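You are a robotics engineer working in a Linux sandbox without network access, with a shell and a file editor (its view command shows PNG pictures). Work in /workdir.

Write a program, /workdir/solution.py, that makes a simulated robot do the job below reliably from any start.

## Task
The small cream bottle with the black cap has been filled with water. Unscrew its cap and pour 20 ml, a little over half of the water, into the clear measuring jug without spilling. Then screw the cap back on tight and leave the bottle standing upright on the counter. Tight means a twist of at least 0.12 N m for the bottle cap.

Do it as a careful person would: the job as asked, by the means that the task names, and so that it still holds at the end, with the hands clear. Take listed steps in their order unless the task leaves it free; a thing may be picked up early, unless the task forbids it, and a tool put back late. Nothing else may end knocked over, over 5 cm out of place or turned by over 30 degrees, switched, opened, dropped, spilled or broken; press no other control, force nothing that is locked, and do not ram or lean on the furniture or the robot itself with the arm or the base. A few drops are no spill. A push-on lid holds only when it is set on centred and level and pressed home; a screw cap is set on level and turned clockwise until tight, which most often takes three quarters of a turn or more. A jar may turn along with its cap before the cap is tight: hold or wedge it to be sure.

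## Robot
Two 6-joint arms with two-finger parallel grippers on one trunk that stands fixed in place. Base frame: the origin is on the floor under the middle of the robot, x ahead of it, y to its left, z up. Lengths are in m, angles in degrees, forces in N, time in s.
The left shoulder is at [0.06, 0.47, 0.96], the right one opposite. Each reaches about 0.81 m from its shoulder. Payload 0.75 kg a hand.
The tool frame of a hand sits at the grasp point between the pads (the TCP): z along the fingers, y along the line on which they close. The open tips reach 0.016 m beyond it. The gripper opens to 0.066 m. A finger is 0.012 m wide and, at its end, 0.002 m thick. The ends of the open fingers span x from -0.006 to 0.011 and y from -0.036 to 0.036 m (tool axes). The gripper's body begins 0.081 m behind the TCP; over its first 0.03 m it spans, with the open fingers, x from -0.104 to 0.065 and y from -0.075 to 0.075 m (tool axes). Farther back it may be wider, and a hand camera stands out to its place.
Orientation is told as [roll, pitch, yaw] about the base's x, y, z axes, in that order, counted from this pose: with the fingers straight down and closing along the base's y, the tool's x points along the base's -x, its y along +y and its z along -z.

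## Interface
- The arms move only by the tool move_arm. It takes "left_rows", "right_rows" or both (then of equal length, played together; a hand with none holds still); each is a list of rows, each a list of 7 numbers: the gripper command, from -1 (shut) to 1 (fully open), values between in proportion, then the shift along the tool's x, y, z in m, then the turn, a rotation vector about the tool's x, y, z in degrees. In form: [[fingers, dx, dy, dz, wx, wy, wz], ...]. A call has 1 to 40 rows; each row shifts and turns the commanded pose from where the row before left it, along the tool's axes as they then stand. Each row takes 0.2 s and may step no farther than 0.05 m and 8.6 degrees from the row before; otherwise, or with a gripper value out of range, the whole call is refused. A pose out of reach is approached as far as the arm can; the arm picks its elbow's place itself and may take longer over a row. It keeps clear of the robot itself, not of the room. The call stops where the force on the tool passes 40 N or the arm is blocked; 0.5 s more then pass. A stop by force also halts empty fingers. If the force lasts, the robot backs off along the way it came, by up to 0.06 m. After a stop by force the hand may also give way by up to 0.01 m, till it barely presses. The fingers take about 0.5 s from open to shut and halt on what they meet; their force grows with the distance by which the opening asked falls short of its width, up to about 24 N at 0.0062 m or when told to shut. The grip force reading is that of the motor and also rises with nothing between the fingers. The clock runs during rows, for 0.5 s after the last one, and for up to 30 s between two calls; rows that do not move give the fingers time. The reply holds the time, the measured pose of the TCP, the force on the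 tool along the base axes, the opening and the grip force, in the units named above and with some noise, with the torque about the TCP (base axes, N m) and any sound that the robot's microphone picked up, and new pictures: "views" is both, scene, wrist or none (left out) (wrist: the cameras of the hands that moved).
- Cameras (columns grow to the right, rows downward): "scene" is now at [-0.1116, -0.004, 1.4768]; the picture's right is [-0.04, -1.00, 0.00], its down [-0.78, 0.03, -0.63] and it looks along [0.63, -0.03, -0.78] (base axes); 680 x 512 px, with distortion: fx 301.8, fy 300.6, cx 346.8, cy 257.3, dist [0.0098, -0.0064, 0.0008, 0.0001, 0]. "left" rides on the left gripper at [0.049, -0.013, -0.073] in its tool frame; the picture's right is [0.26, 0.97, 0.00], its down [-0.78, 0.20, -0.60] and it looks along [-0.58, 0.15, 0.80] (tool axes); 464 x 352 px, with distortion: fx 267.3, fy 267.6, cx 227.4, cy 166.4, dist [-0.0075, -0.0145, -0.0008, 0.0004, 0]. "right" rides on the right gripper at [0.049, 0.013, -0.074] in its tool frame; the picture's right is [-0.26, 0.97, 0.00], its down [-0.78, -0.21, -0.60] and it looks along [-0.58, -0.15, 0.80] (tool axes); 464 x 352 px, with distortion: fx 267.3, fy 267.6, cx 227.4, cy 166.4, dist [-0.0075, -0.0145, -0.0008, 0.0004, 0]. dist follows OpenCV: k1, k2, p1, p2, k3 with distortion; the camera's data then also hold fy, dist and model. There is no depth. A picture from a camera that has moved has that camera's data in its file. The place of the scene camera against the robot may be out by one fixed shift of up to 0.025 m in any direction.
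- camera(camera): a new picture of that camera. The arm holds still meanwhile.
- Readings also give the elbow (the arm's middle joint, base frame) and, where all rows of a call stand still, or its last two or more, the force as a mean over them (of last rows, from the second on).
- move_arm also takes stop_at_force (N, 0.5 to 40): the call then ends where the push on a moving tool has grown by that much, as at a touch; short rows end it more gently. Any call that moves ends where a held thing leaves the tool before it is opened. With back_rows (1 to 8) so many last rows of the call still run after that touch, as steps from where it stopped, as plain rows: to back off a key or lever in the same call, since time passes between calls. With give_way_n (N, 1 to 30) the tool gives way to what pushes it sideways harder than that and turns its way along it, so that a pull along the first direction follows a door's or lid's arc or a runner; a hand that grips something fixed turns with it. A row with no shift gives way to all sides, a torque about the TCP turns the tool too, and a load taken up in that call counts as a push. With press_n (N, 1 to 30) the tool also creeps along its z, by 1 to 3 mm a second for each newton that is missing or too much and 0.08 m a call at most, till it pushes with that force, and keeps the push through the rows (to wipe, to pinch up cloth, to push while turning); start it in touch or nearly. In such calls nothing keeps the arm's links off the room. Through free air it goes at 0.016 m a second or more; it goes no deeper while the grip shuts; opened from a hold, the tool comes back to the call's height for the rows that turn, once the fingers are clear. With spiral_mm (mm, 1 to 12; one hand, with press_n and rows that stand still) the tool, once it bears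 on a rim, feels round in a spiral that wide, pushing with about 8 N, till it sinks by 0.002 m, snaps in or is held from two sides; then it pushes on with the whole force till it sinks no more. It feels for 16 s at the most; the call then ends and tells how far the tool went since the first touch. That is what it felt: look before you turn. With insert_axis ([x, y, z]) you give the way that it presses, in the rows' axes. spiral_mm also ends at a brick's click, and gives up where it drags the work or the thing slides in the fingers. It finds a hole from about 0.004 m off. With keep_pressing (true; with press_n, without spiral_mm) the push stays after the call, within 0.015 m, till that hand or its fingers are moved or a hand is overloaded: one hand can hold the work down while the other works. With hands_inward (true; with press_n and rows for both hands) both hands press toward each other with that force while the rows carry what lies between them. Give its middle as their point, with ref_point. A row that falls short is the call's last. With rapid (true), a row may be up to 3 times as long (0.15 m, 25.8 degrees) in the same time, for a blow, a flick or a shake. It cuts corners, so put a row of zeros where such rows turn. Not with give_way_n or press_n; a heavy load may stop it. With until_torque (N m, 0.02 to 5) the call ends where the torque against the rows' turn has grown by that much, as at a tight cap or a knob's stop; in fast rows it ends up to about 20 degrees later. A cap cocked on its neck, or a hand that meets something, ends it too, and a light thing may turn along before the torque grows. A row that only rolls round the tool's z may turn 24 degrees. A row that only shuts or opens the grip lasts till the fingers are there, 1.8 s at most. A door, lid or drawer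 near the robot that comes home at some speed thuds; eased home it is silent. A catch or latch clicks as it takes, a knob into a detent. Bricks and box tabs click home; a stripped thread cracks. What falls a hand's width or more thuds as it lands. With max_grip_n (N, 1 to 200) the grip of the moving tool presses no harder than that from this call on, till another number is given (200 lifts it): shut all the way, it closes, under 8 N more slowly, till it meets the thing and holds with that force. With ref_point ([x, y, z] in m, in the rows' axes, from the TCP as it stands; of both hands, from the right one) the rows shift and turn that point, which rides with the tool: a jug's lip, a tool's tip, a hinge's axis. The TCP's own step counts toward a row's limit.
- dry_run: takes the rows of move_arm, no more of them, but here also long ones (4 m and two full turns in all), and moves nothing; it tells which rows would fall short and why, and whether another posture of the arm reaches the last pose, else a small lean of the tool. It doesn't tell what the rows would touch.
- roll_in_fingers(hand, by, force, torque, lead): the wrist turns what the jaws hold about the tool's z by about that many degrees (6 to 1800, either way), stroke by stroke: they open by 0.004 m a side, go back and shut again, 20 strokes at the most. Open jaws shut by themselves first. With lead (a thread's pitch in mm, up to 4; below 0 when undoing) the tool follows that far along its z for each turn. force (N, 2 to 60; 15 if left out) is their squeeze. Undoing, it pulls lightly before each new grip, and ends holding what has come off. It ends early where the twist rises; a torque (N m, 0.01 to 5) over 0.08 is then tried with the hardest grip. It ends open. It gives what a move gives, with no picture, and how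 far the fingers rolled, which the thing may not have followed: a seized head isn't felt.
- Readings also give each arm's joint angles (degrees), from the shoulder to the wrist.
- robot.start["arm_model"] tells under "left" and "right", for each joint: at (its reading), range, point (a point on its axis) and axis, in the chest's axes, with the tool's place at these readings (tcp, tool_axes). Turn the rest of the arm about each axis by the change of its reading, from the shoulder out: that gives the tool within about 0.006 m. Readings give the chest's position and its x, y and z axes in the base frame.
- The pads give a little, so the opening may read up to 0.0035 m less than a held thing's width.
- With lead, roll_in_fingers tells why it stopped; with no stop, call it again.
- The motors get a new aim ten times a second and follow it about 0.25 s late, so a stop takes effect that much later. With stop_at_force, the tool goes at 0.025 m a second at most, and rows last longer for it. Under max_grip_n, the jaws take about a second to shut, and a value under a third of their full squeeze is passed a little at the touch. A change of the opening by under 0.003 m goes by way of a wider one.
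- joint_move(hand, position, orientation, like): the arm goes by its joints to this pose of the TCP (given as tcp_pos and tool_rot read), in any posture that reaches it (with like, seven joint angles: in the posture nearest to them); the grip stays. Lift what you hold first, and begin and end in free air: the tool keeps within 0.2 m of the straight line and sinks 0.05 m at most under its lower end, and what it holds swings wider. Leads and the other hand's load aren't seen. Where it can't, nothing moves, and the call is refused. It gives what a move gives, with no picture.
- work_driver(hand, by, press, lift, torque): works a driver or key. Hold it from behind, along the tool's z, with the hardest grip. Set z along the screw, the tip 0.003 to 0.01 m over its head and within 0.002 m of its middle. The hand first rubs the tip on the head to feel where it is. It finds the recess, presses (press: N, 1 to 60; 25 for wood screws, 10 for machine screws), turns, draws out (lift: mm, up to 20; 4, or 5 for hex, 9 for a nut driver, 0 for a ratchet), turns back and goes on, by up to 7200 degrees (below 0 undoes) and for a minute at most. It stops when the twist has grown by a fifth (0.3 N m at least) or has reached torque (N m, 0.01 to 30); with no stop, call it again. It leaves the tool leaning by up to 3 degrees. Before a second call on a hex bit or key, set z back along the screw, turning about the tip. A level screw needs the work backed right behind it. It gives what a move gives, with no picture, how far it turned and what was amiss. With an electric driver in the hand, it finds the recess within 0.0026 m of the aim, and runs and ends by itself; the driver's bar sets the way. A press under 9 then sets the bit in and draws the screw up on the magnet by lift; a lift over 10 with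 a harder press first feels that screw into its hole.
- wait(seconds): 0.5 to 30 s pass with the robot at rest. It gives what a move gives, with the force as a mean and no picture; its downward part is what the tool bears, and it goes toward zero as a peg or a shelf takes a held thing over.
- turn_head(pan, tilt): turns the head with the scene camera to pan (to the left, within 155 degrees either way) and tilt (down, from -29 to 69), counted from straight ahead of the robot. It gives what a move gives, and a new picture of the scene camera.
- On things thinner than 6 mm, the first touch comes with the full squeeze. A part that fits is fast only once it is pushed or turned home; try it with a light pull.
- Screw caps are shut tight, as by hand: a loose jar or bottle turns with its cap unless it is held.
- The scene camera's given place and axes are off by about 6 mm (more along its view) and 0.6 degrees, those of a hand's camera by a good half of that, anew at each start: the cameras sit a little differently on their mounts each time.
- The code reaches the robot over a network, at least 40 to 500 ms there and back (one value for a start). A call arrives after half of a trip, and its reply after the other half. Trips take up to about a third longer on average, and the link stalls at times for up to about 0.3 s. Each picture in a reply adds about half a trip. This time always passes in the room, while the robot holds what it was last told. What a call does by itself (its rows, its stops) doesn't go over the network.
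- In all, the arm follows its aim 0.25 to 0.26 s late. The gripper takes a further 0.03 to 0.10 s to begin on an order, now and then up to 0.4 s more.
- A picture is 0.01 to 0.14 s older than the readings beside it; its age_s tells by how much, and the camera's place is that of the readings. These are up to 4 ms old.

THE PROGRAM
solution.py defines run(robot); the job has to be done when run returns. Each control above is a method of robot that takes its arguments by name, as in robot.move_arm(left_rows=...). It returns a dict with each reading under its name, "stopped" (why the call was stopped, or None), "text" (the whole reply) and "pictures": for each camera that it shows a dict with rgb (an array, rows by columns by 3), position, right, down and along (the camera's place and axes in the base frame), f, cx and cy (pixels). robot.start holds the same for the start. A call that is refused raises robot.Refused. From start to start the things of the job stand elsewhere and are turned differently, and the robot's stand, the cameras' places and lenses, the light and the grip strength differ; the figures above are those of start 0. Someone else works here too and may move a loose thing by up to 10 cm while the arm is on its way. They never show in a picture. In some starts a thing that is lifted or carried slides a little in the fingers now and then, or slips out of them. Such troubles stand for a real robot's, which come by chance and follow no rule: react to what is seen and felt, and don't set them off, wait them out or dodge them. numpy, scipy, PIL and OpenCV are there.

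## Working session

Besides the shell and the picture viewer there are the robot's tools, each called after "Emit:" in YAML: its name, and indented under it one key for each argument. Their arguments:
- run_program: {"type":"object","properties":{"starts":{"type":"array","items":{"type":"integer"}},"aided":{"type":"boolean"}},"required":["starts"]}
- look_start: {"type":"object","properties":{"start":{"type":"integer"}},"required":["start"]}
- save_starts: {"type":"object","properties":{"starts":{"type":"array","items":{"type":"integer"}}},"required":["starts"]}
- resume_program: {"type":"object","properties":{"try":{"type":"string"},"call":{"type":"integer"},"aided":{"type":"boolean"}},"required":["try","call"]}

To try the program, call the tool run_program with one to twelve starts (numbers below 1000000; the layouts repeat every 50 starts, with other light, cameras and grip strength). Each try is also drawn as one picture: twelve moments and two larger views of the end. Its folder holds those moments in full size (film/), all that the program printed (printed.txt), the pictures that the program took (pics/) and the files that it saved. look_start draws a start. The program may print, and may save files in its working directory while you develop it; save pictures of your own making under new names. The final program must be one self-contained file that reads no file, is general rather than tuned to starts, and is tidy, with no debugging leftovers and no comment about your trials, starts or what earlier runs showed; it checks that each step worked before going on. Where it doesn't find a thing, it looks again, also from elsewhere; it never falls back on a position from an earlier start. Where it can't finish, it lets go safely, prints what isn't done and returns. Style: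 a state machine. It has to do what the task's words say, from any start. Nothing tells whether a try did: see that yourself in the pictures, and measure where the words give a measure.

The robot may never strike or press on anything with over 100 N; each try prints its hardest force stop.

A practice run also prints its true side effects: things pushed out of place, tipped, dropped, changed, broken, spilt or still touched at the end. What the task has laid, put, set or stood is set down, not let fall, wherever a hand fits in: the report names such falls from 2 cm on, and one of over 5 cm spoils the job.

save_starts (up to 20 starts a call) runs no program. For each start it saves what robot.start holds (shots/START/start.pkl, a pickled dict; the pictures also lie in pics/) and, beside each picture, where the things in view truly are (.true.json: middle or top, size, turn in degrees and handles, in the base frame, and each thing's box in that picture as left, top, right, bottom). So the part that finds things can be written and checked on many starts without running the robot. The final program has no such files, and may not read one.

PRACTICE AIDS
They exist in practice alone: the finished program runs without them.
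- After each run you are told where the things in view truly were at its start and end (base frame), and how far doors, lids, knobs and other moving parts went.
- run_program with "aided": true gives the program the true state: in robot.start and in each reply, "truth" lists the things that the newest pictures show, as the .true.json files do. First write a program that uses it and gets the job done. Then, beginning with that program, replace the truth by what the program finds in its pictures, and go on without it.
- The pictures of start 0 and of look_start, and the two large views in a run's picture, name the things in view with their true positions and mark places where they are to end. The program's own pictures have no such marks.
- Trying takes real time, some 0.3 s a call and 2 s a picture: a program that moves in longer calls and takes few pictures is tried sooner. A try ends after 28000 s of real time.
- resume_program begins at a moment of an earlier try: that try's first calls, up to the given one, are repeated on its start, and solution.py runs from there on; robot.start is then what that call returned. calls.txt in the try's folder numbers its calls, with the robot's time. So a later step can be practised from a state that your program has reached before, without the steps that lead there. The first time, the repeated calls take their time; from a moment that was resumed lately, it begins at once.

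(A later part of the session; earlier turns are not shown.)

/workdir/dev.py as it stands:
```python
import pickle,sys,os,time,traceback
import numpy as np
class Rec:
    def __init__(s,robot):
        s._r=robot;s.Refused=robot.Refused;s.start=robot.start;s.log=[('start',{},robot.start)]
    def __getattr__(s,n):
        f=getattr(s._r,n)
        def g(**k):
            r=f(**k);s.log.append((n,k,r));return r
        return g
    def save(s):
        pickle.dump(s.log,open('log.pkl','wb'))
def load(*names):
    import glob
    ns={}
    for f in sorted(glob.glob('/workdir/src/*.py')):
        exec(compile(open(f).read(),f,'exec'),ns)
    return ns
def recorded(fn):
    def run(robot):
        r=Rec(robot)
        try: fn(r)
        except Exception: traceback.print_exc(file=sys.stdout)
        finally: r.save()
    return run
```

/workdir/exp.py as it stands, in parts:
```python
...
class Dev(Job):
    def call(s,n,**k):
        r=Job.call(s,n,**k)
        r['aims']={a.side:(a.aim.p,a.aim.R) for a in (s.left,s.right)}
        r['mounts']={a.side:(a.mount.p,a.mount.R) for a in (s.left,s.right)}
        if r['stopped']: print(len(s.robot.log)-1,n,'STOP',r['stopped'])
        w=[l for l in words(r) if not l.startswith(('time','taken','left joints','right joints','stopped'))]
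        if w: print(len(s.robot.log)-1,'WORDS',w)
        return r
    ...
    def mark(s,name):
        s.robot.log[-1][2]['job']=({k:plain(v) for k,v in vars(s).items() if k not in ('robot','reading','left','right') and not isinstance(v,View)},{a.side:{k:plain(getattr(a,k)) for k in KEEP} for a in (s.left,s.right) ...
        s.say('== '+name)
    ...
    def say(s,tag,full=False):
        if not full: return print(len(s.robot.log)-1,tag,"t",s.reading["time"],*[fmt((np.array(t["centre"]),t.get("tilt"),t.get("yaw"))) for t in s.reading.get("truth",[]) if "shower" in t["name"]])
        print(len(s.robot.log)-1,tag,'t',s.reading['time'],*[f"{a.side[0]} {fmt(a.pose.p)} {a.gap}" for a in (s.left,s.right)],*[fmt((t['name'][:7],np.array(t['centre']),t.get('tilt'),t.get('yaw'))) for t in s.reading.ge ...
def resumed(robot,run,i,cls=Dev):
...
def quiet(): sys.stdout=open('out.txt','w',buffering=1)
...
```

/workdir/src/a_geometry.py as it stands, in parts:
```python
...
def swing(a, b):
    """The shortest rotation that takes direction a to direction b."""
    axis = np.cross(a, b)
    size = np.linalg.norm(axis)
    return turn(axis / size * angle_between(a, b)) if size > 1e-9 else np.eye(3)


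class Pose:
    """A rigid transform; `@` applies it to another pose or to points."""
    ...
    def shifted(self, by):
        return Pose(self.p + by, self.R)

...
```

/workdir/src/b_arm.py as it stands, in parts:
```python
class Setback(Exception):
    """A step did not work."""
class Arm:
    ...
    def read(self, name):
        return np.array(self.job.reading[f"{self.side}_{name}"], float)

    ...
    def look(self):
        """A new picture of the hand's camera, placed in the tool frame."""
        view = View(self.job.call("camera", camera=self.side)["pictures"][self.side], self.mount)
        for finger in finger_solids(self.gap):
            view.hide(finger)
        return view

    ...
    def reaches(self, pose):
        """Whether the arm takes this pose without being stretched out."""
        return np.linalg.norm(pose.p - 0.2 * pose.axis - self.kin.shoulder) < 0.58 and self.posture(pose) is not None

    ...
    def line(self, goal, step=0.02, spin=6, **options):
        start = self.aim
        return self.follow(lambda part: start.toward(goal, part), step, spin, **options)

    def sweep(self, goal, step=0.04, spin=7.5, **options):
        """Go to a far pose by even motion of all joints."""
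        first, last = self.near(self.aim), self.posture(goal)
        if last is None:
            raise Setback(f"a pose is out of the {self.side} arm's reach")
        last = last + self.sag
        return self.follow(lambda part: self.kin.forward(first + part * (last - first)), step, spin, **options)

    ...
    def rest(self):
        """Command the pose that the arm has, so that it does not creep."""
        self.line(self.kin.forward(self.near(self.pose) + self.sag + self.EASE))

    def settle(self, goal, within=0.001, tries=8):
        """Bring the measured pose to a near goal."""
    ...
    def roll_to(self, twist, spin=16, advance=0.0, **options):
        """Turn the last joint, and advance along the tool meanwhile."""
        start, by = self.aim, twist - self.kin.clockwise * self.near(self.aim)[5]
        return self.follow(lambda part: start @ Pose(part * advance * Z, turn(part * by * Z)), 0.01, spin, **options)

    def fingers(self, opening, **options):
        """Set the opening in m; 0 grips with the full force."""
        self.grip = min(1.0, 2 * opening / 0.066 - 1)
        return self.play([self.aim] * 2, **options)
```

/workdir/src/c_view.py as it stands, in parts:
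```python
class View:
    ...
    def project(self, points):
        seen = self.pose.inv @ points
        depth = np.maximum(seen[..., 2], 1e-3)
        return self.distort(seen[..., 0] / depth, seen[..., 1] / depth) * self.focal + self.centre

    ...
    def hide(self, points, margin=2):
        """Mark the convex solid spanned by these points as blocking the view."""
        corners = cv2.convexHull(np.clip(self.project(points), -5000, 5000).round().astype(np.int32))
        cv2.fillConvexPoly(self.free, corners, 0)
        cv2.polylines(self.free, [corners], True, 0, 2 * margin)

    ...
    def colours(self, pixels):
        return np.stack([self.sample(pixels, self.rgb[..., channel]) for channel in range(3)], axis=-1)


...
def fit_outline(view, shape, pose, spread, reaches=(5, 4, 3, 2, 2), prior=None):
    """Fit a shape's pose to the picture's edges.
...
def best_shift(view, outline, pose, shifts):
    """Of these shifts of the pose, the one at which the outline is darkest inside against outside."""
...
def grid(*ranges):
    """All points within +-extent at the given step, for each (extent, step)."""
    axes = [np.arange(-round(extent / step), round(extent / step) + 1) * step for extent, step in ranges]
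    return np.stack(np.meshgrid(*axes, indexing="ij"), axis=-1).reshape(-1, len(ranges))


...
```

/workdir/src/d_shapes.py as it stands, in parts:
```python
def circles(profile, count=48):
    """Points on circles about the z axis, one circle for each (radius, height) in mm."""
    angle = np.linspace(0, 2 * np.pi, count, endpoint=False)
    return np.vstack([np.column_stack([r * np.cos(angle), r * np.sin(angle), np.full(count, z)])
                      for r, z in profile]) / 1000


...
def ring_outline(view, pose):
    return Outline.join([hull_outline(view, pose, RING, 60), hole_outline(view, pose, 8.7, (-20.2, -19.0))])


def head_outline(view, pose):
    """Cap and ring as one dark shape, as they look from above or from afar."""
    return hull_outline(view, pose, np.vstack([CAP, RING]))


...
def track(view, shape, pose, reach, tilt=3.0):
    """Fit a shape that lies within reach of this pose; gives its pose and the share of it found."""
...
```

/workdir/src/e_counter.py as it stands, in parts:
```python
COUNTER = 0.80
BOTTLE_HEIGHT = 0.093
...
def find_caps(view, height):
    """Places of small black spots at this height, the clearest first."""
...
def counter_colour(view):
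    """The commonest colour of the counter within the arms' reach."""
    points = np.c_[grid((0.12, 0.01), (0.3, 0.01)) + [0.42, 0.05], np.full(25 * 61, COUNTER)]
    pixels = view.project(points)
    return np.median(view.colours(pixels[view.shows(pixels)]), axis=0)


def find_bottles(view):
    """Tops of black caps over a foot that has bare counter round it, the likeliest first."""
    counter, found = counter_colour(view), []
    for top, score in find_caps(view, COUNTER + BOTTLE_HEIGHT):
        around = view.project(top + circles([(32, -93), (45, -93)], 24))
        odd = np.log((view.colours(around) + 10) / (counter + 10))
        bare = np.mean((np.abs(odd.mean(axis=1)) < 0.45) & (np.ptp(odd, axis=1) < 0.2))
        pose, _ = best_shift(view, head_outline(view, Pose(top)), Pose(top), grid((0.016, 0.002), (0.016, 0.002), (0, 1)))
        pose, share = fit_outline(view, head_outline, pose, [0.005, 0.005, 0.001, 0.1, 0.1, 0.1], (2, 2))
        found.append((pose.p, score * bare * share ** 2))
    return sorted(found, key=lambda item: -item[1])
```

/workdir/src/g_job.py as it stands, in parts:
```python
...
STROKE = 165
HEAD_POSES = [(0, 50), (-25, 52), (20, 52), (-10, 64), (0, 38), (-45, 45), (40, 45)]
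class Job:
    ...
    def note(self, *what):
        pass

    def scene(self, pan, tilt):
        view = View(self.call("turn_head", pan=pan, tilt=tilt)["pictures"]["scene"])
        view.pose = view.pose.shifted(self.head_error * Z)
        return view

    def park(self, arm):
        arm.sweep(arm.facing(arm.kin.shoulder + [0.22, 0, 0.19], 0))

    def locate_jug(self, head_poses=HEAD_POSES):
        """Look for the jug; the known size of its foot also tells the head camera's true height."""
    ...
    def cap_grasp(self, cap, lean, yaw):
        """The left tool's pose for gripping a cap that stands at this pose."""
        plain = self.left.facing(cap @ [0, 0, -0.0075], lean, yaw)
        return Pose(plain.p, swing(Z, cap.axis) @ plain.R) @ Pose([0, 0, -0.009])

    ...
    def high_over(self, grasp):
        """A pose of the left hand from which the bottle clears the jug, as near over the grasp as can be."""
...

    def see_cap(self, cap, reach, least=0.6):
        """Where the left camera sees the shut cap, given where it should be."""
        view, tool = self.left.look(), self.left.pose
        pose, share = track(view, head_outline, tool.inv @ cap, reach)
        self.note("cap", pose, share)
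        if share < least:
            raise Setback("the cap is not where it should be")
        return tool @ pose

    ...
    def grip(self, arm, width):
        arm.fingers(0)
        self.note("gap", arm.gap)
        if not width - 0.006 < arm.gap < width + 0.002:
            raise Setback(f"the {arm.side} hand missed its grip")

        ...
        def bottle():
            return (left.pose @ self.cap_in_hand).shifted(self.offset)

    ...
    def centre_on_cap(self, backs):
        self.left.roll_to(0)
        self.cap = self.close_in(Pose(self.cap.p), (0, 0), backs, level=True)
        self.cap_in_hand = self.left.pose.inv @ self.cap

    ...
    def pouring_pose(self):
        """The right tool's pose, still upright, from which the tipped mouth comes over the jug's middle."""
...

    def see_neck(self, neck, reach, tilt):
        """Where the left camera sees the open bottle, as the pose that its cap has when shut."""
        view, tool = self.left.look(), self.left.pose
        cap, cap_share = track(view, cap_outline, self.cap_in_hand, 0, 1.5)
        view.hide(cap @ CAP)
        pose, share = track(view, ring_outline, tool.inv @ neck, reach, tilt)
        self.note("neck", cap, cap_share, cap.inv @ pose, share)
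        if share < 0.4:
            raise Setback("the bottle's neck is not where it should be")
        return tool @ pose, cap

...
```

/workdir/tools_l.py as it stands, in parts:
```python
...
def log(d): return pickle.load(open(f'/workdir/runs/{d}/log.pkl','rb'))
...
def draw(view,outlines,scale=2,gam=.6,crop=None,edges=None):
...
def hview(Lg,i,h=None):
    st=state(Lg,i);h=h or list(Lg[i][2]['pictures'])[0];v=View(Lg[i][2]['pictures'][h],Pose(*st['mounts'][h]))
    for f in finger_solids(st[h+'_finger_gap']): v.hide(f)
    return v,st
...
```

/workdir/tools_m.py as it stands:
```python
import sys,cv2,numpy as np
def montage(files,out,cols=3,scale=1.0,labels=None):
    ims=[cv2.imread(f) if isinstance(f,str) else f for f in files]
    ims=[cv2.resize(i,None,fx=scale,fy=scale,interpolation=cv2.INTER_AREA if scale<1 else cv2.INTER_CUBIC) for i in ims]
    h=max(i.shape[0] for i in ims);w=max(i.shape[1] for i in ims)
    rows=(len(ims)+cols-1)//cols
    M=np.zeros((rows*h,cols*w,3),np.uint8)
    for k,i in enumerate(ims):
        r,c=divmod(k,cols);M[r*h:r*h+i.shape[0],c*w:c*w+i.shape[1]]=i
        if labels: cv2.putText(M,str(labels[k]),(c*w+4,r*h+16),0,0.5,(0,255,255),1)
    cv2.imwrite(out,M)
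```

View /workdir/tmp/a.png

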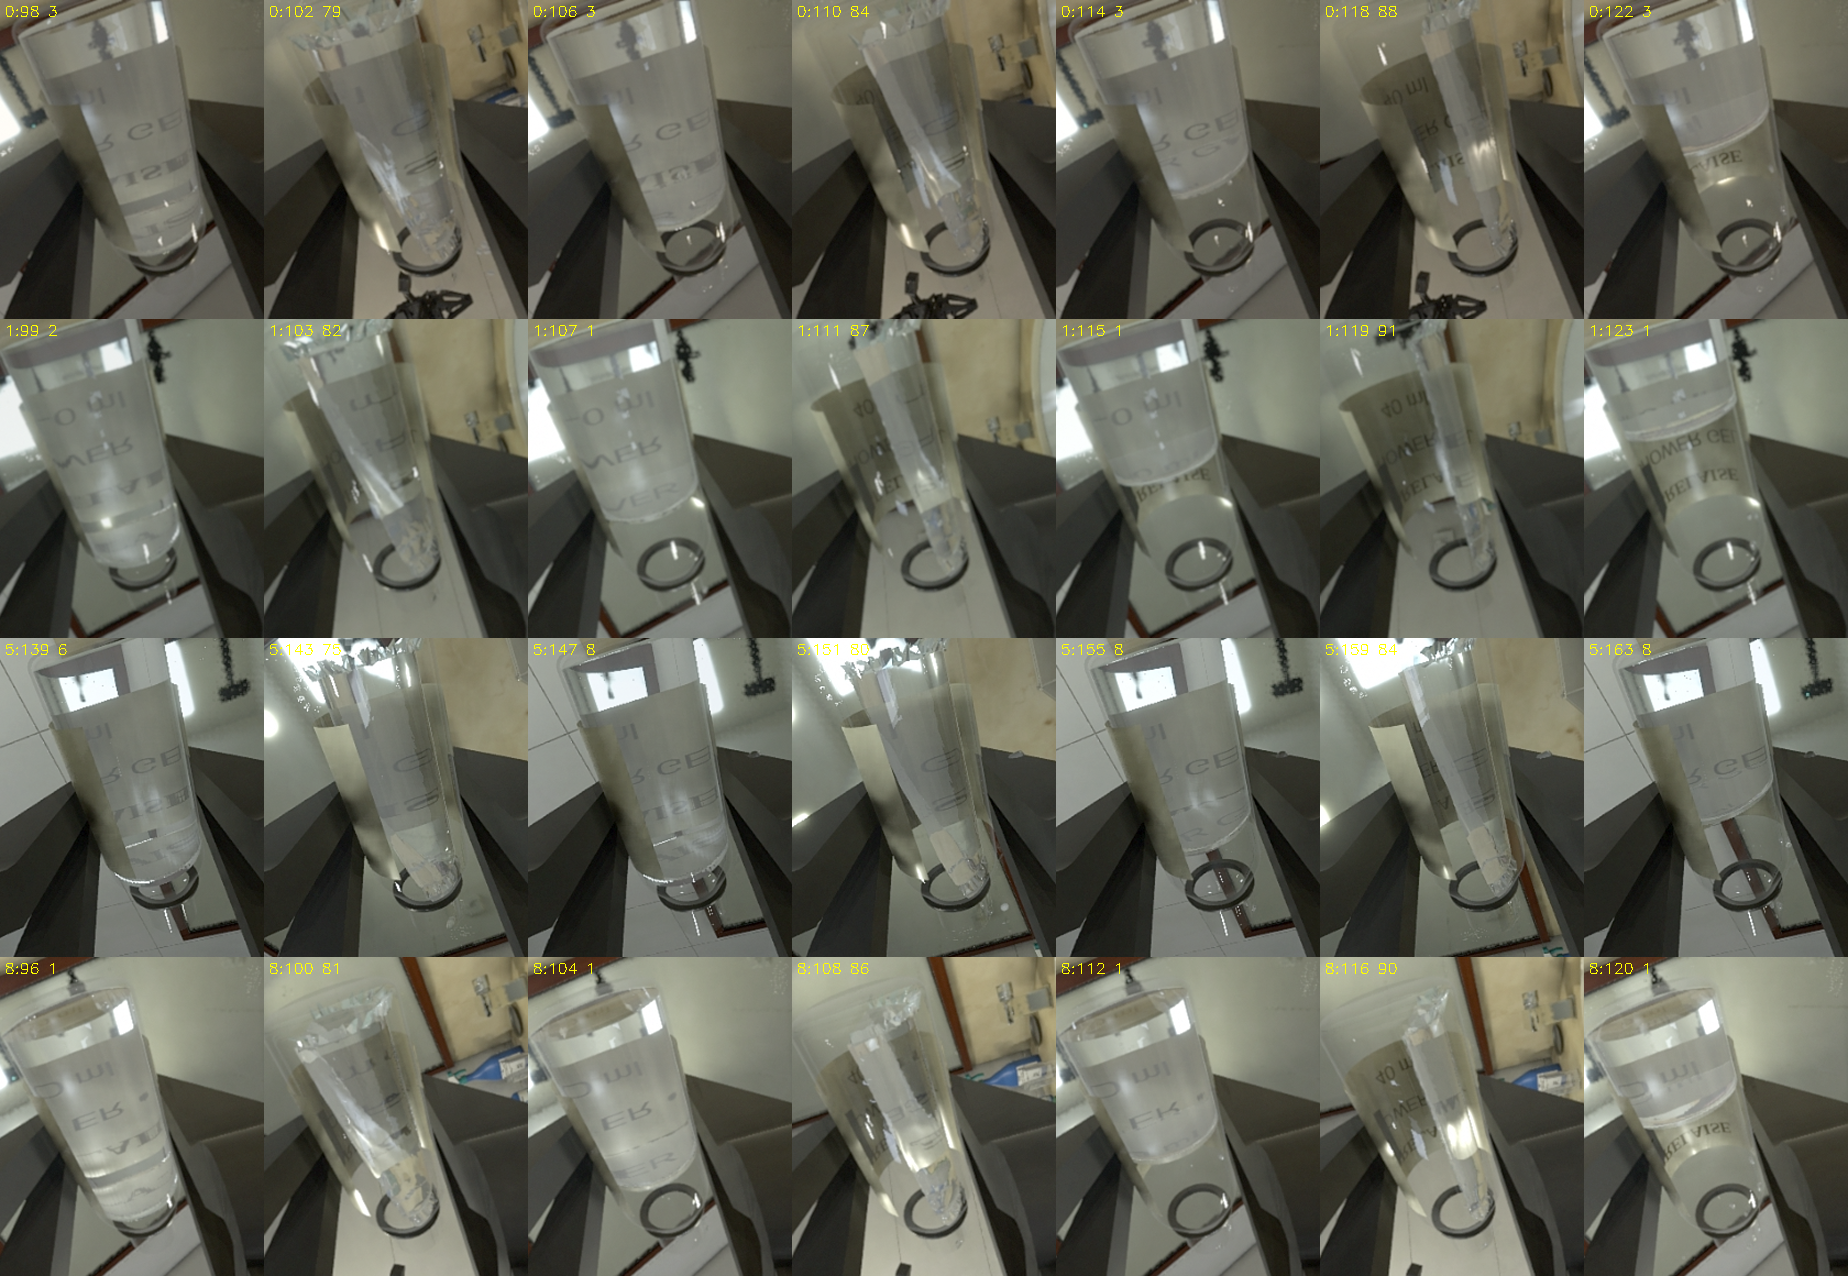

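```bash
cd /workdir && cat > tmp/v1.py <<'E'
from tools_l import *
ims=[];lab=[]
for s,i in ((0,122),(1,123),(5,163),(8,120),(1,99),(8,96)):
    L=log(f'018_start{s}')
    v,st=hview(L,i,'right');p,sh=track(v,ring_outline,Pose([-.053,0,0],swing(Z,-X)),.008,3)
    c=v.project(p@[0,0,-.02]);print(p.p*1000,p.axis,sh)
    ims.append(draw(v,[(ring_outline(v,p),p)],6,.6,(c[0]-50,c[1]-50,100,90)));lab.append(f'{s}:{i}')
montage(ims,'tmp/a.png',3,1,lab)
E
./py tmp/v1.py
```

```text
[-52.49    0.118  -3.852] [-1.     0.01   0.006] 0.68
[-48.178  -0.076  -3.767] [-0.999  0.004 -0.052] 0.83
[-48.767  -0.045  -7.77 ] [-0.994  0.002 -0.108] 0.83
[-52.833   0.674  -4.377] [-0.999  0.032  0.006] 0.82
[-47.437   0.267  -3.024] [-1.     0.015 -0.004] 0.48
[-60.312  -2.254   0.825] [-1.    -0.02  -0.007] 0.46
```

View /workdir/tmp/a.png

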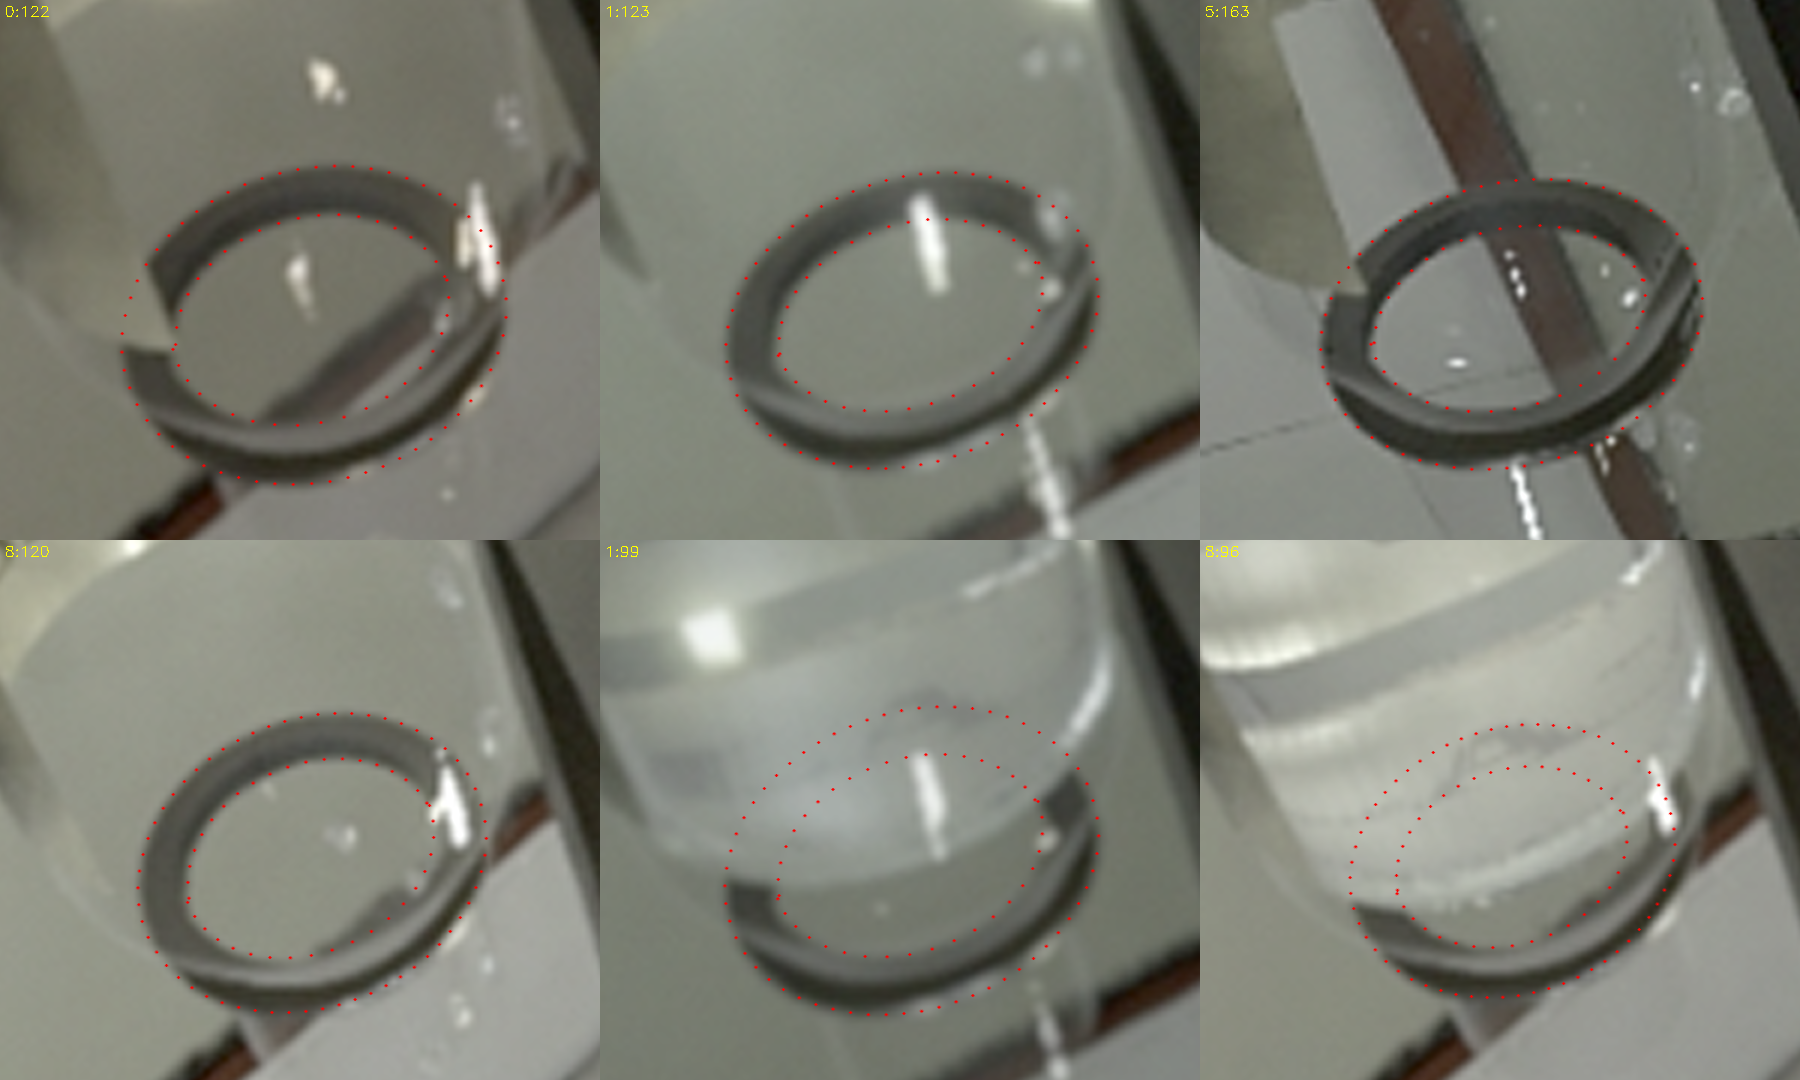

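```bash
cd /workdir && cat > solution.py <<'E'
import sys;sys.path.insert(0,'/workdir')
from exp import *
@dev.recorded
def run(robot):
    quiet()
    j=resumed(robot,'018_start1',98);R=j.right
    j.jug=j.jug+[0.03,0.2,0]
    R.sweep(j.pouring_pose(),.025);R.settle(j.pouring_pose(),.003)
    R.look()
    R.roll_to(-65,6);R.roll_to(-88.5,1.5);j.call('wait',seconds=5);R.look();j.say('t');j.scene(-10,50)
    R.roll_to(0,5);j.call('wait',seconds=1.5);R.look();j.scene(-10,50)
E
sed -n 96,101p runs/018_start1/calls.txt | cut -c1-150
```

```text
96 164.0 s move_arm
97 165.3 s move_arm
98 166.6 s move_arm
99 166.8 s camera
100 170.6 s move_arm
101 174.5 s move_arm
```

Emit:
resume_program:
  try: "018_start1"
  call: 98
  aided: true

```text
start 1: the program ran to its end; ended at 196 s after 13 calls; force stops 0; side effects: spilled 21 ml or g; gel is still touched; gel/cap is still touched; something was spilt; picture: runs/019_start1/film.png
truly, at the start (base frame, m): shower gel bottle middle [0.475, 0.162, 0.845], turned -165.0 degrees; measuring jug middle [0.378, -0.26, 0.872], turned 55.0 degrees; bottle cap middle [0.475, 0.162, 0.886], turned -165.0 degrees
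truly, at the end (base frame, m): shower gel bottle middle [0.427, -0.118, 1.042], turned 115.0 degrees; measuring jug middle [0.378, -0.26, 0.872], turned 55.0 degrees; bottle cap middle [0.256, 0.383, 1.155], turned -24.0 degrees; cleaning cloth middle [0.686, -0.296, 0.818]; round tray middle [0.692, -0.295, 0.815], turned -90.0 degrees
truly, parts that move: basin stopper slides from 0 (shut) to 13 (open) mm: 13 at the start, 13 to 13 on the way, 13 at the end; towel ring turns from 0 (shut) to 100 (open) degrees: 0 at the start, 0 to 0 on the way, 0 at the end
```

```bash
cd /workdir && python - <<'E'
p='src/e_counter.py';s=open(p).read()
s=s[:s.index('def find_bottles')]+'''def bare_share(view, points, counter):
    """How many of these points of the counter have its colour."""
    odd = np.log((view.colours(view.project(points)) + 10) / (counter + 10))
    return np.mean((np.abs(odd.mean(axis=1)) < 0.45) & (np.ptp(odd, axis=1) < 0.2))


def find_bottles(view):
    """Tops of black caps over a foot that has bare counter round it, the likeliest first."""
    counter, found = counter_colour(view), []
    for top, score in find_caps(view, COUNTER + BOTTLE_HEIGHT):
        bare = bare_share(view, top + circles([(32, -93), (45, -93)], 24), counter)
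        pose, _ = best_shift(view, head_outline(view, Pose(top)), Pose(top), grid((0.016, 0.002), (0.016, 0.002), (0, 1)))
        pose, share = fit_outline(view, head_outline, pose, [0.005, 0.005, 0.001, 0.1, 0.1, 0.1], (2, 2))
        found.append((pose.p, score * bare * share ** 2))
    return sorted(found, key=lambda item: -item[1])
'''
open(p,'w').write(s)
p='src/g_job.py';s=open(p).read()
s=s[:s.index('    def see_neck')]+'''    def see_neck(self, neck, reach):
        """Where the left camera sees the open bottle, as the pose that its cap has when shut."""
        view, tool = self.left.look(), self.left.pose
        if (self.cap_in_hand.inv @ tool.inv @ neck).p[2] < -0.015:
            self.cap_in_hand, share = track(view, cap_outline, self.cap_in_hand, 0, 1.0)
            self.note("own", self.cap_in_hand, share)
        view.hide(self.cap_in_hand @ CAP)
        pose, share = track(view, ring_outline, tool.inv @ neck, reach, 0.3)
        self.note("neck", self.cap_in_hand.inv @ pose, share)
        if share < 0.4:
            raise Setback("the bottle's neck is not where it should be")
        return tool @ pose

    def come_back(self):
        left, right = self.left, self.right
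        right.sweep(self.hold, 0.025)
        right.settle(self.hold)
        right.look()
        left.sweep(self.seat @ Pose([0, 0, -0.05]), 0.025)
        return "set_cap_on"

    def set_cap_on(self):
        left, neck = self.left, self.cap

        def over(lift):
            return Pose(neck @ [0, 0, lift] - self.seat.R @ self.cap_in_hand.p, self.seat.R)

        for lift, reach in ((0.045, 0.012), (0.03, 0.004), (0.018, 0.002), (0.018, 0.002), (0.01, 0.002)):
            left.go(over(lift), 0.0007)
            neck = self.see_neck(Pose(neck.p, self.cap.R), reach)
        left.settle(over(0.001), 0.002, 2)
        self.cap = self.see_neck(neck, 0.002)
        self.right.look()
        return "screw_on"

    def twist_felt(self):
        return -self.left.read("torque") @ self.left.pose.axis

    def screw_on(self):
        left = self.left
        left.roll_to(STROKE, 8, 0.004, until_torque=0.15)
        self.note("turned", left.twist, self.twist_felt())
        left.look()
        left.fingers(0.05)
        self.centre_on_cap((0, 0))
        left.roll_to(-STROKE)
        self.note("free", self.twist_felt())
        left.roll_to(8 - STROKE, 4)
        free = self.twist_felt()
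        self.grip(left, 0.024)
        felt = [0]
        while left.twist < STROKE and min(felt[-2:]) < 0.22:
            left.roll_to(left.twist + (12 if felt[-1] < 0.05 else 4), 4)
            felt.append(self.twist_felt() - free)
        self.note("turned", left.twist, free, np.array(felt))
        self.right.look()
        left.look()
        return "take_back"

    def take_back(self):
        left, right = self.left, self.right
        left.rest()
        right.fingers(0.066)
        right.line(right.aim @ Pose([0, 0, -0.12]), 0.015)
        self.park(right)
        left.roll_to(0)
        self.cap_in_hand = left.pose.inv @ self.see_cap(left.pose @ self.cap_in_hand, 0.004, 0.5)
        return "put_down"

    def choose_spot(self):
        """A bare place on the counter, clear of the jug, as near as can be to where the bottle stood."""
        self.locate_jug(HEAD_POSES[:2])
        view, spots = self.scene(*HEAD_POSES[0]), []
        counter = counter_colour(view)
        for foot in np.c_[grid((0.12, 0.015), (0.16, 0.02)) + [0.39, 0.18], np.full(17 * 17, COUNTER)]:
            bare = bare_share(view, foot + circles([(10, 0), (30, 0), (50, 0)], 16), counter)
            crowded = max(0, 0.2 - np.linalg.norm(foot - self.jug))
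            spots.append((np.linalg.norm((foot - self.bottle.p)[:2]) + (1 - bare) + 5 * crowded, *foot))
        for _, *foot in sorted(spots):
            if self.left.reaches(self.cap_grasp(Pose(foot + (BOTTLE_HEIGHT + 0.08) * Z), 0, 0)):
                return np.array(foot)

    def put_down(self):
        hand = self.left
        top = self.choose_spot() + BOTTLE_HEIGHT * Z
        grasp = self.cap_grasp(Pose(top), 0, 0)
        self.note("spot", top)
        hand.sweep(self.high_over(grasp), 0.025)
        hand.sweep(grasp.shifted(0.06 * Z), 0.02)
        hand.go(grasp.shifted(0.035 * Z), 0.003, 0.01)
        hand.look()
        sinks = []
        for step in range(16):
            height = hand.pose.p[2]
            hand.line(hand.aim.shifted(-0.005 * Z), 0.0025)
            sinks.append(1000 * (height - hand.pose.p[2]))
            if sinks[-1] < 2 and max(sinks) > 3.5:
                break
        self.note("down", (hand.pose.p - grasp.p) * 1000, np.array(sinks))
        hand.look()
        self.say("touch")
        hand.rest()
        hand.fingers(0.05)
        cap = hand.pose @ self.cap_in_hand
        hand.line(hand.aim @ Pose([0, 0, -0.05]), 0.01)
        cap = self.see_cap(Pose(cap.p), 0.012)
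        hand.sweep(self.high_over(grasp))
        self.park(hand)
        self.scene(0, 50)
        return "done"
'''
s=s.replace("def see_cap(self, cap, reach, least=0.6):","def see_cap(self, cap, reach, least=0.55):")
open(p,'w').write(s)
E
cat > full.py <<'E'
import sys;sys.path.insert(0,'/workdir')
from exp import *
@dev.recorded
def run(robot):
    quiet()
    j=Dev(robot)
    s='prepare'
    while s!='done': s=getattr(j,s)();j.mark(s)
E
cp full.py solution.py
```

```text
(no output)
```

Emit:
run_program:
  starts: [2,3,4,6,7,9,10,11,12,13,14,15]
  aided: true

```text
start 2: the program ran to its end; ended at 434 s after 224 calls; force stops 0; side effects: none; picture: runs/020_start2/film.png
truly, at the start (base frame, m): shower gel bottle middle [0.311, 0.356, 0.845], turned -132.0 degrees; measuring jug middle [0.398, -0.151, 0.872], turned 75.0 degrees; bottle cap middle [0.311, 0.356, 0.886], turned -132.0 degrees
truly, at the end (base frame, m): shower gel bottle middle [0.325, 0.345, 0.845], turned 97.0 degrees; measuring jug middle [0.398, -0.151, 0.872], turned 75.0 degrees; bottle cap middle [0.325, 0.345, 0.886], turned 0.0 degrees

start 3: the program ran to its end; ended at 379 s after 209 calls; force stops 0; side effects: none; picture: runs/020_start3/film.png
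truly, at the start (base frame, m): shower gel bottle middle [0.477, 0.129, 0.845], turned -114.0 degrees; measuring jug middle [0.36, -0.007, 0.872], turned 134.0 degrees; bottle cap middle [0.477, 0.129, 0.886], turned -114.0 degrees
truly, at the end (base frame, m): shower gel bottle middle [0.485, 0.184, 0.845], turned 109.0 degrees; measuring jug middle [0.36, -0.007, 0.872], turned 134.0 degrees; bottle cap middle [0.485, 0.184, 0.886], turned 9.0 degrees
truly, parts that move: basin stopper slides from 0 (shut) to 13 (open) mm: 13 at the start, 13 to 13 on the way, 13 at the end

start 4: the program ran to its end; ended at 420 s after 235 calls; force stops 0; side effects: none; picture: runs/020_start4/film.png
truly, at the start (base frame, m): shower gel bottle middle [0.418, 0.109, 0.845], turned 123.0 degrees; measuring jug middle [0.406, -0.043, 0.872], turned 109.0 degrees; bottle cap middle [0.418, 0.109, 0.886], turned 123.0 degrees
truly, at the end (base frame, m): shower gel bottle middle [0.427, 0.165, 0.845], turned 94.0 degrees; measuring jug middle [0.406, -0.043, 0.872], turned 109.0 degrees; bottle cap middle [0.427, 0.165, 0.886], turned -10.0 degrees

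start 6: the program ran to its end; ended at 365 s after 227 calls; force stops 0; side effects: none; picture: runs/020_start6/film.png
truly, at the start (base frame, m): shower gel bottle middle [0.328, 0.206, 0.845], turned -133.0 degrees; measuring jug middle [0.414, 0.003, 0.872], turned 154.0 degrees; bottle cap middle [0.328, 0.206, 0.886], turned -133.0 degrees
truly, at the end (base frame, m): shower gel bottle middle [0.329, 0.195, 0.845], turned 139.0 degrees; measuring jug middle [0.414, 0.003, 0.872], turned 154.0 degrees; bottle cap middle [0.329, 0.195, 0.886], turned 46.0 degrees

start 7: the program ran to its end; ended at 224 s after 130 calls; force stops 0; side effects: gel is still touched; gel/cap is still touched; picture: runs/020_start7/film.png
truly, at the start (base frame, m): shower gel bottle middle [0.363, 0.174, 0.845], turned 95.0 degrees; measuring jug middle [0.285, -0.038, 0.872], turned 127.0 degrees; bottle cap middle [0.363, 0.174, 0.886], turned 95.0 degrees
truly, at the end (base frame, m): shower gel bottle middle [0.271, 0.171, 1.077], turned 121.0 degrees; measuring jug middle [0.285, -0.038, 0.872], turned 127.0 degrees; bottle cap middle [0.285, 0.181, 1.163], turned -77.0 degrees

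start 9: the program ran to its end; ended at 424 s after 239 calls; force stops 0; side effects: none; picture: runs/020_start9/film.png
truly, at the start (base frame, m): shower gel bottle middle [0.324, 0.138, 0.845], turned 108.0 degrees; measuring jug middle [0.44, 0.012, 0.872], turned 104.0 degrees; bottle cap middle [0.324, 0.138, 0.886], turned 108.0 degrees
truly, at the end (base frame, m): shower gel bottle middle [0.317, 0.179, 0.845], turned 117.0 degrees; measuring jug middle [0.44, 0.012, 0.872], turned 104.0 degrees; bottle cap middle [0.317, 0.179, 0.886], turned 16.0 degrees

start 10: the program ran to its end; ended at 507 s after 276 calls; force stops 0; side effects: none; picture: runs/020_start10/film.png
truly, at the start (base frame, m): shower gel bottle middle [0.531, 0.101, 0.845], turned 20.0 degrees; measuring jug middle [0.421, -0.288, 0.872], turned -143.0 degrees; bottle cap middle [0.531, 0.101, 0.886], turned 20.0 degrees
truly, at the end (base frame, m): shower gel bottle middle [0.486, 0.136, 0.845], turned 89.0 degrees; measuring jug middle [0.421, -0.288, 0.872], turned -143.0 degrees
truly, parts that move: basin stopper slides from 0 (shut) to 13 (open) mm: 13 at the start, 13 to 13 on the way, 13 at the end; towel ring turns from 0 (shut) to 100 (open) degrees: 0 at the start, 0 to 0 on the way, 0 at the end

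start 11: the program ran to its end; ended at 462 s after 283 calls; force stops 0; side effects: none; picture: runs/020_start11/film.png
truly, at the start (base frame, m): shower gel bottle middle [0.279, 0.017, 0.845], turned 106.0 degrees; measuring jug middle [0.383, -0.063, 0.872], turned -82.0 degrees; bottle cap middle [0.279, 0.017, 0.886], turned 106.0 degrees
truly, at the end (base frame, m): shower gel bottle middle [0.284, 0.137, 0.845], turned 86.0 degrees; measuring jug middle [0.383, -0.063, 0.872], turned -82.0 degrees; bottle cap middle [0.284, 0.137, 0.886], turned -16.0 degrees
truly, parts that move: towel ring turns from 0 (shut) to 100 (open) degrees: 0 at the start, 0 to 0 on the way, 0 at the end

start 12: the program ran to its end; ended at 437 s after 265 calls; force stops 0; side effects: none; picture: runs/020_start12/film.png
truly, at the start (base frame, m): shower gel bottle middle [0.433, 0.075, 0.845], turned -89.0 degrees; measuring jug middle [0.287, -0.108, 0.872], turned -37.0 degrees; bottle cap middle [0.433, 0.075, 0.886], turned -89.0 degrees
truly, at the end (base frame, m): shower gel bottle middle [0.407, 0.077, 0.845], turned 97.0 degrees; measuring jug middle [0.287, -0.108, 0.872], turned -37.0 degrees; squeegee middle [0.553, 0.618, 0.812], turned 90.0 degrees
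truly, parts that move: basin stopper slides from 0 (shut) to 13 (open) mm: 13 at the start, 13 to 13 on the way, 13 at the end

start 13: the program ran to its end; ended at 75 s after 37 calls; force stops 1, the hardest at 40 N; side effects: gel is still touched; gel/cap is still touched; picture: runs/020_start13/film.png
truly, at the start (base frame, m): shower gel bottle middle [0.273, 0.272, 0.845], turned 98.0 degrees; measuring jug middle [0.384, -0.207, 0.872], turned 105.0 degrees; bottle cap middle [0.273, 0.272, 0.886], turned 98.0 degrees
truly, at the end (base frame, m): shower gel bottle middle [0.292, 0.196, 1.079], turned 46.0 degrees; measuring jug middle [0.384, -0.207, 0.872], turned 105.0 degrees; bottle cap middle [0.288, 0.188, 1.119], turned 46.0 degrees
truly, parts that move: towel ring turns from 0 (shut) to 100 (open) degrees: 0 at the start, 0 to 0 on the way, 0 at the end

start 14: the program ran to its end; ended at 372 s after 230 calls; force stops 0; side effects: none; picture: runs/020_start14/film.png
truly, at the start (base frame, m): shower gel bottle middle [0.308, 0.28, 0.845], turned 27.0 degrees; measuring jug middle [0.44, 0.013, 0.872], turned -94.0 degrees; bottle cap middle [0.308, 0.28, 0.886], turned 27.0 degrees
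truly, at the end (base frame, m): shower gel bottle middle [0.314, 0.272, 0.845], turned 118.0 degrees; measuring jug middle [0.44, 0.013, 0.872], turned -94.0 degrees; bottle cap middle [0.314, 0.272, 0.886], turned 31.0 degrees

start 15: the program ran to its end; ended at 50 s after 30 calls; force stops 0; side effects: none; picture: runs/020_start15/film.png
truly, at the start (base frame, m): shower gel bottle middle [0.356, 0.245, 0.845], turned 132.0 degrees; measuring jug middle [0.364, -0.169, 0.872], turned 165.0 degrees; bottle cap middle [0.356, 0.245, 0.886], turned 132.0 degrees
truly, at the end (base frame, m): shower gel bottle middle [0.353, 0.245, 0.845], turned 133.0 degrees; measuring jug middle [0.364, -0.169, 0.872], turned 165.0 degrees; bottle cap middle [0.353, 0.245, 0.886], turned 133.0 degrees
```

```bash
cd /workdir && for s in 7 13 15; do echo == $s; grep -v '^  \|Traceback\| jug ' runs/020_start$s/out.txt | tail -n 9 | cut -c1-200; done; grep -h "turned\|down\|touch" runs/020_start*/out.txt | grep -v == | cut -c1-200; grep "WORDS\|STOP" runs/020*/out.txt | cut -c1-250
```

```text
== 7
75 cap [1.538 -0.180 1.418][0.005 0.002 -1.000] 0.7667
78 gap 0.0218
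88 == go_to_jug t 126.2 ([0.273 0.187 1.081] 8 121)
95 == pour t 142.4 ([0.357 -0.102 1.041] 7 100)
120 == come_back t 208.6 ([0.353 -0.107 1.043] 8 100)
126 == set_cap_on t 220.0 ([0.271 0.171 1.078] 10 121)
130 own [-2.2 0.2 3.8][0.004 -0.002 -1.000] 0.8182
130 neck [-16.8 3.1 -39.8][0.006 -0.002 1.000] 0.24
Setback: the bottle's neck is not where it should be
== 13
26 cap [1.314 0.537 0.726][0.025 0.035 -0.999] 1
26 == carry t 37.4 ([0.271 0.274 0.890] 1 99)
30 cap [1.211 0.500 0.872][0.029 0.026 -0.999] 1
30 == hand_over t 44.6 ([0.287 0.188 1.077] 2 43)
31 WORDS ["right hand out of reach, approached as far as the arm can: row 16 (row 16: the arm can't take that pose from this posture; short by 0.022 m and 3.0 degrees)"]
32 WORDS ["right hand out of reach, approached as far as the arm can: row 2 (row 2: the arm can't take that pose from this posture; short by 0.008 m and 2.0 degrees)"]
37 move_arm STOP stopped in row 11 (right hand): the force on the tool passed its limit at 40 N (the readings are from after the stop); the commanded pose is now the measured one
37 WORDS ['stops so far: 1, the hardest at 40 N']
Setback: the right arm was stopped: stopped in row 11 (right hand): the force on the tool passed its limit at 40 N (the readings are from after the stop); the commanded pose is now the measured one
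== 15
6 == pick_up t 10.2 ([0.356 0.245 0.845] 0 132)
8 fits (([358.2 236.3 890.7][0.009 0.005 1.000] 0.9889))
9 style (0 0)
14 cap [2.8 -0.8 71.6][-0.023 0.023 -0.999] 0.9
18 cap [0.4 0.2 30.1][-0.003 0.023 -1.000] 0.9778
28 cap [1.083 0.466 0.966][0.014 0.024 -1.000] 0.9778
29 gap 0.0222
30 move_arm STOP stopped in row 10 (left hand): the held thing left the tool; the commanded pose is now the measured one
Setback: the left arm was stopped: stopped in row 10 (left hand): the held thing left the tool; the commanded pose is now the measured one
202 turned 164.5 0.0711
242 turned -50.9 0.0337 [0.000 0.068 0.056 0.027 0.036 0.033 0.052 0.043 0.046 0.070 0.052 0.061 0.092 0.133 0.140 0.208 0.209 0.207 0.279 0.249]
268 down [0.900 -2.500 -0.000] [0.6 2.2 3.1 3.5 3.8 5.1 5.5 5.5 4.2 1.1]
269 touch t 492.5 ([0.483 0.135 0.845] 4 89)
209 turned 164.8 0.0478
248 turned -51.7 -0.01142 [0.000 0.050 0.016 0.068 0.057 0.137 0.047 0.116 0.006 0.018 0.180 0.131 0.182 0.240 0.218 0.257 0.232]
275 down [3.9 -6.3 -3.9] [0.1 3.5 3.9 4.7 6.0 4.0 4.8 5.0 5.0 2.0 0.3]
276 touch t 448.8 ([0.284 0.139 0.845] 3 86)
197 turned 164.4 0.03483
230 turned -46.3 0.08309 [0.000 -0.028 -0.067 0.002 -0.012 -0.077 0.032 -0.023 0.063 0.171 0.167 0.150 0.210 0.188 0.431 0.394]
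257 down [3.1 -3.1 -2.7] [1.1 2.2 2.8 5.0 4.6 4.3 4.8 6.5 2.9 3.1 0.2]
258 touch t 422.7 ([0.408 0.078 0.845] 1 97)
163 turned 164.4 0.07794
196 turned -49 0.09799 [0.000 0.008 -0.013 -0.022 0.018 -0.042 -0.002 0.019 0.148 0.198 0.178 0.228 0.209 0.380 0.395]
222 down [4.8 -3.3 -1.2] [0.5 4.8 4.9 4.6 5.2 5.0 3.9 4.7 2.0 0.5]
223 touch t 360.3 ([0.316 0.275 0.845] 4 118)
157 turned 164.6 0.08325
191 turned -60.2 -0.0301 [0.000 0.020 0.067 0.069 0.078 0.061 0.061 0.038 0.059 0.069 0.052 0.033 0.115 0.052 0.083 0.105 0.205 0.195 0.212 0.295 0.281]
216 down [4.4 -1.5 2.0] [1.3 3.5 4.5 5.0 4.8 4.1 4.8 5.5 0.7]
217 touch t 420.1 ([0.322 0.342 0.845] 5 97)
158 turned 164.7 0.09819
183 turned -58.8 0.004238 [0.000 0.023 0.024 0.024 0.038 0.023 0.048 0.083 0.147 0.172 0.174 0.189 0.224 0.286]
201 down [0.1 -0.5 29.1] [3.6 0.5]
202 touch t 365.7 ([0.483 0.181 0.873] 3 112)
171 turned 164.2 0.02286
199 turned -55.7 0.02233 [0.000 0.003 0.048 0.005 -0.006 0.018 0.074 0.029 0.060 0.070 0.134 0.160 0.209 0.217 0.263 0.302]
227 down [3.7 -2.3 0.7] [-0.2 1.8 4.7 3.4 4.5 5.1 5.0 4.4 5.5 0.7]
228 touch t 406.6 ([0.426 0.162 0.845] 4 94)
164 turned 164.2 0.02941
193 turned -51.1 0.07126 [0.000 -0.000 -0.003 0.008 -0.032 -0.010 -0.012 0.006 0.118 0.119 0.147 0.192 0.196 0.230 0.188 0.229 0.442]
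219 down [2.5 -3.8 -1.2] [0.3 3.3 4.6 5.2 3.9 4.8 5.5 4.7 2.8 0.1]
220 touch t 353.5 ([0.330 0.198 0.845] 4 139)
171 turned 164.3 0.06404
205 turned -61.7 0.001927 [0.000 0.050 0.055 0.063 0.066 0.095 0.102 0.102 0.057 0.096 0.056 0.046 0.120 0.064 0.015 0.070 0.084 0.106 0.182 0.214 0.251 0.236]
231 down [3.5 -2.6 -3.2] [0.2 2.9 5.1 5.1 5.3 3.6 4.9 6.1 3.8 0.9]
232 touch t 409.0 ([0.318 0.180 0.845] 2 117)
runs/020_start13/out.txt:31 WORDS ["right hand out of reach, approached as far as the arm can: row 16 (row 16: the arm can't take that pose from this posture; short by 0.022 m and 3.0 degrees)"]
runs/020_start13/out.txt:32 WORDS ["right hand out of reach, approached as far as the arm can: row 2 (row 2: the arm can't take that pose from this posture; short by 0.008 m and 2.0 degrees)"]
runs/020_start13/out.txt:37 move_arm STOP stopped in row 11 (right hand): the force on the tool passed its limit at 40 N (the readings are from after the stop); the commanded pose is now the measured one
runs/020_start13/out.txt:37 WORDS ['stops so far: 1, the hardest at 40 N']
runs/020_start15/out.txt:30 move_arm STOP stopped in row 10 (left hand): the held thing left the tool; the commanded pose is now the measured one
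```

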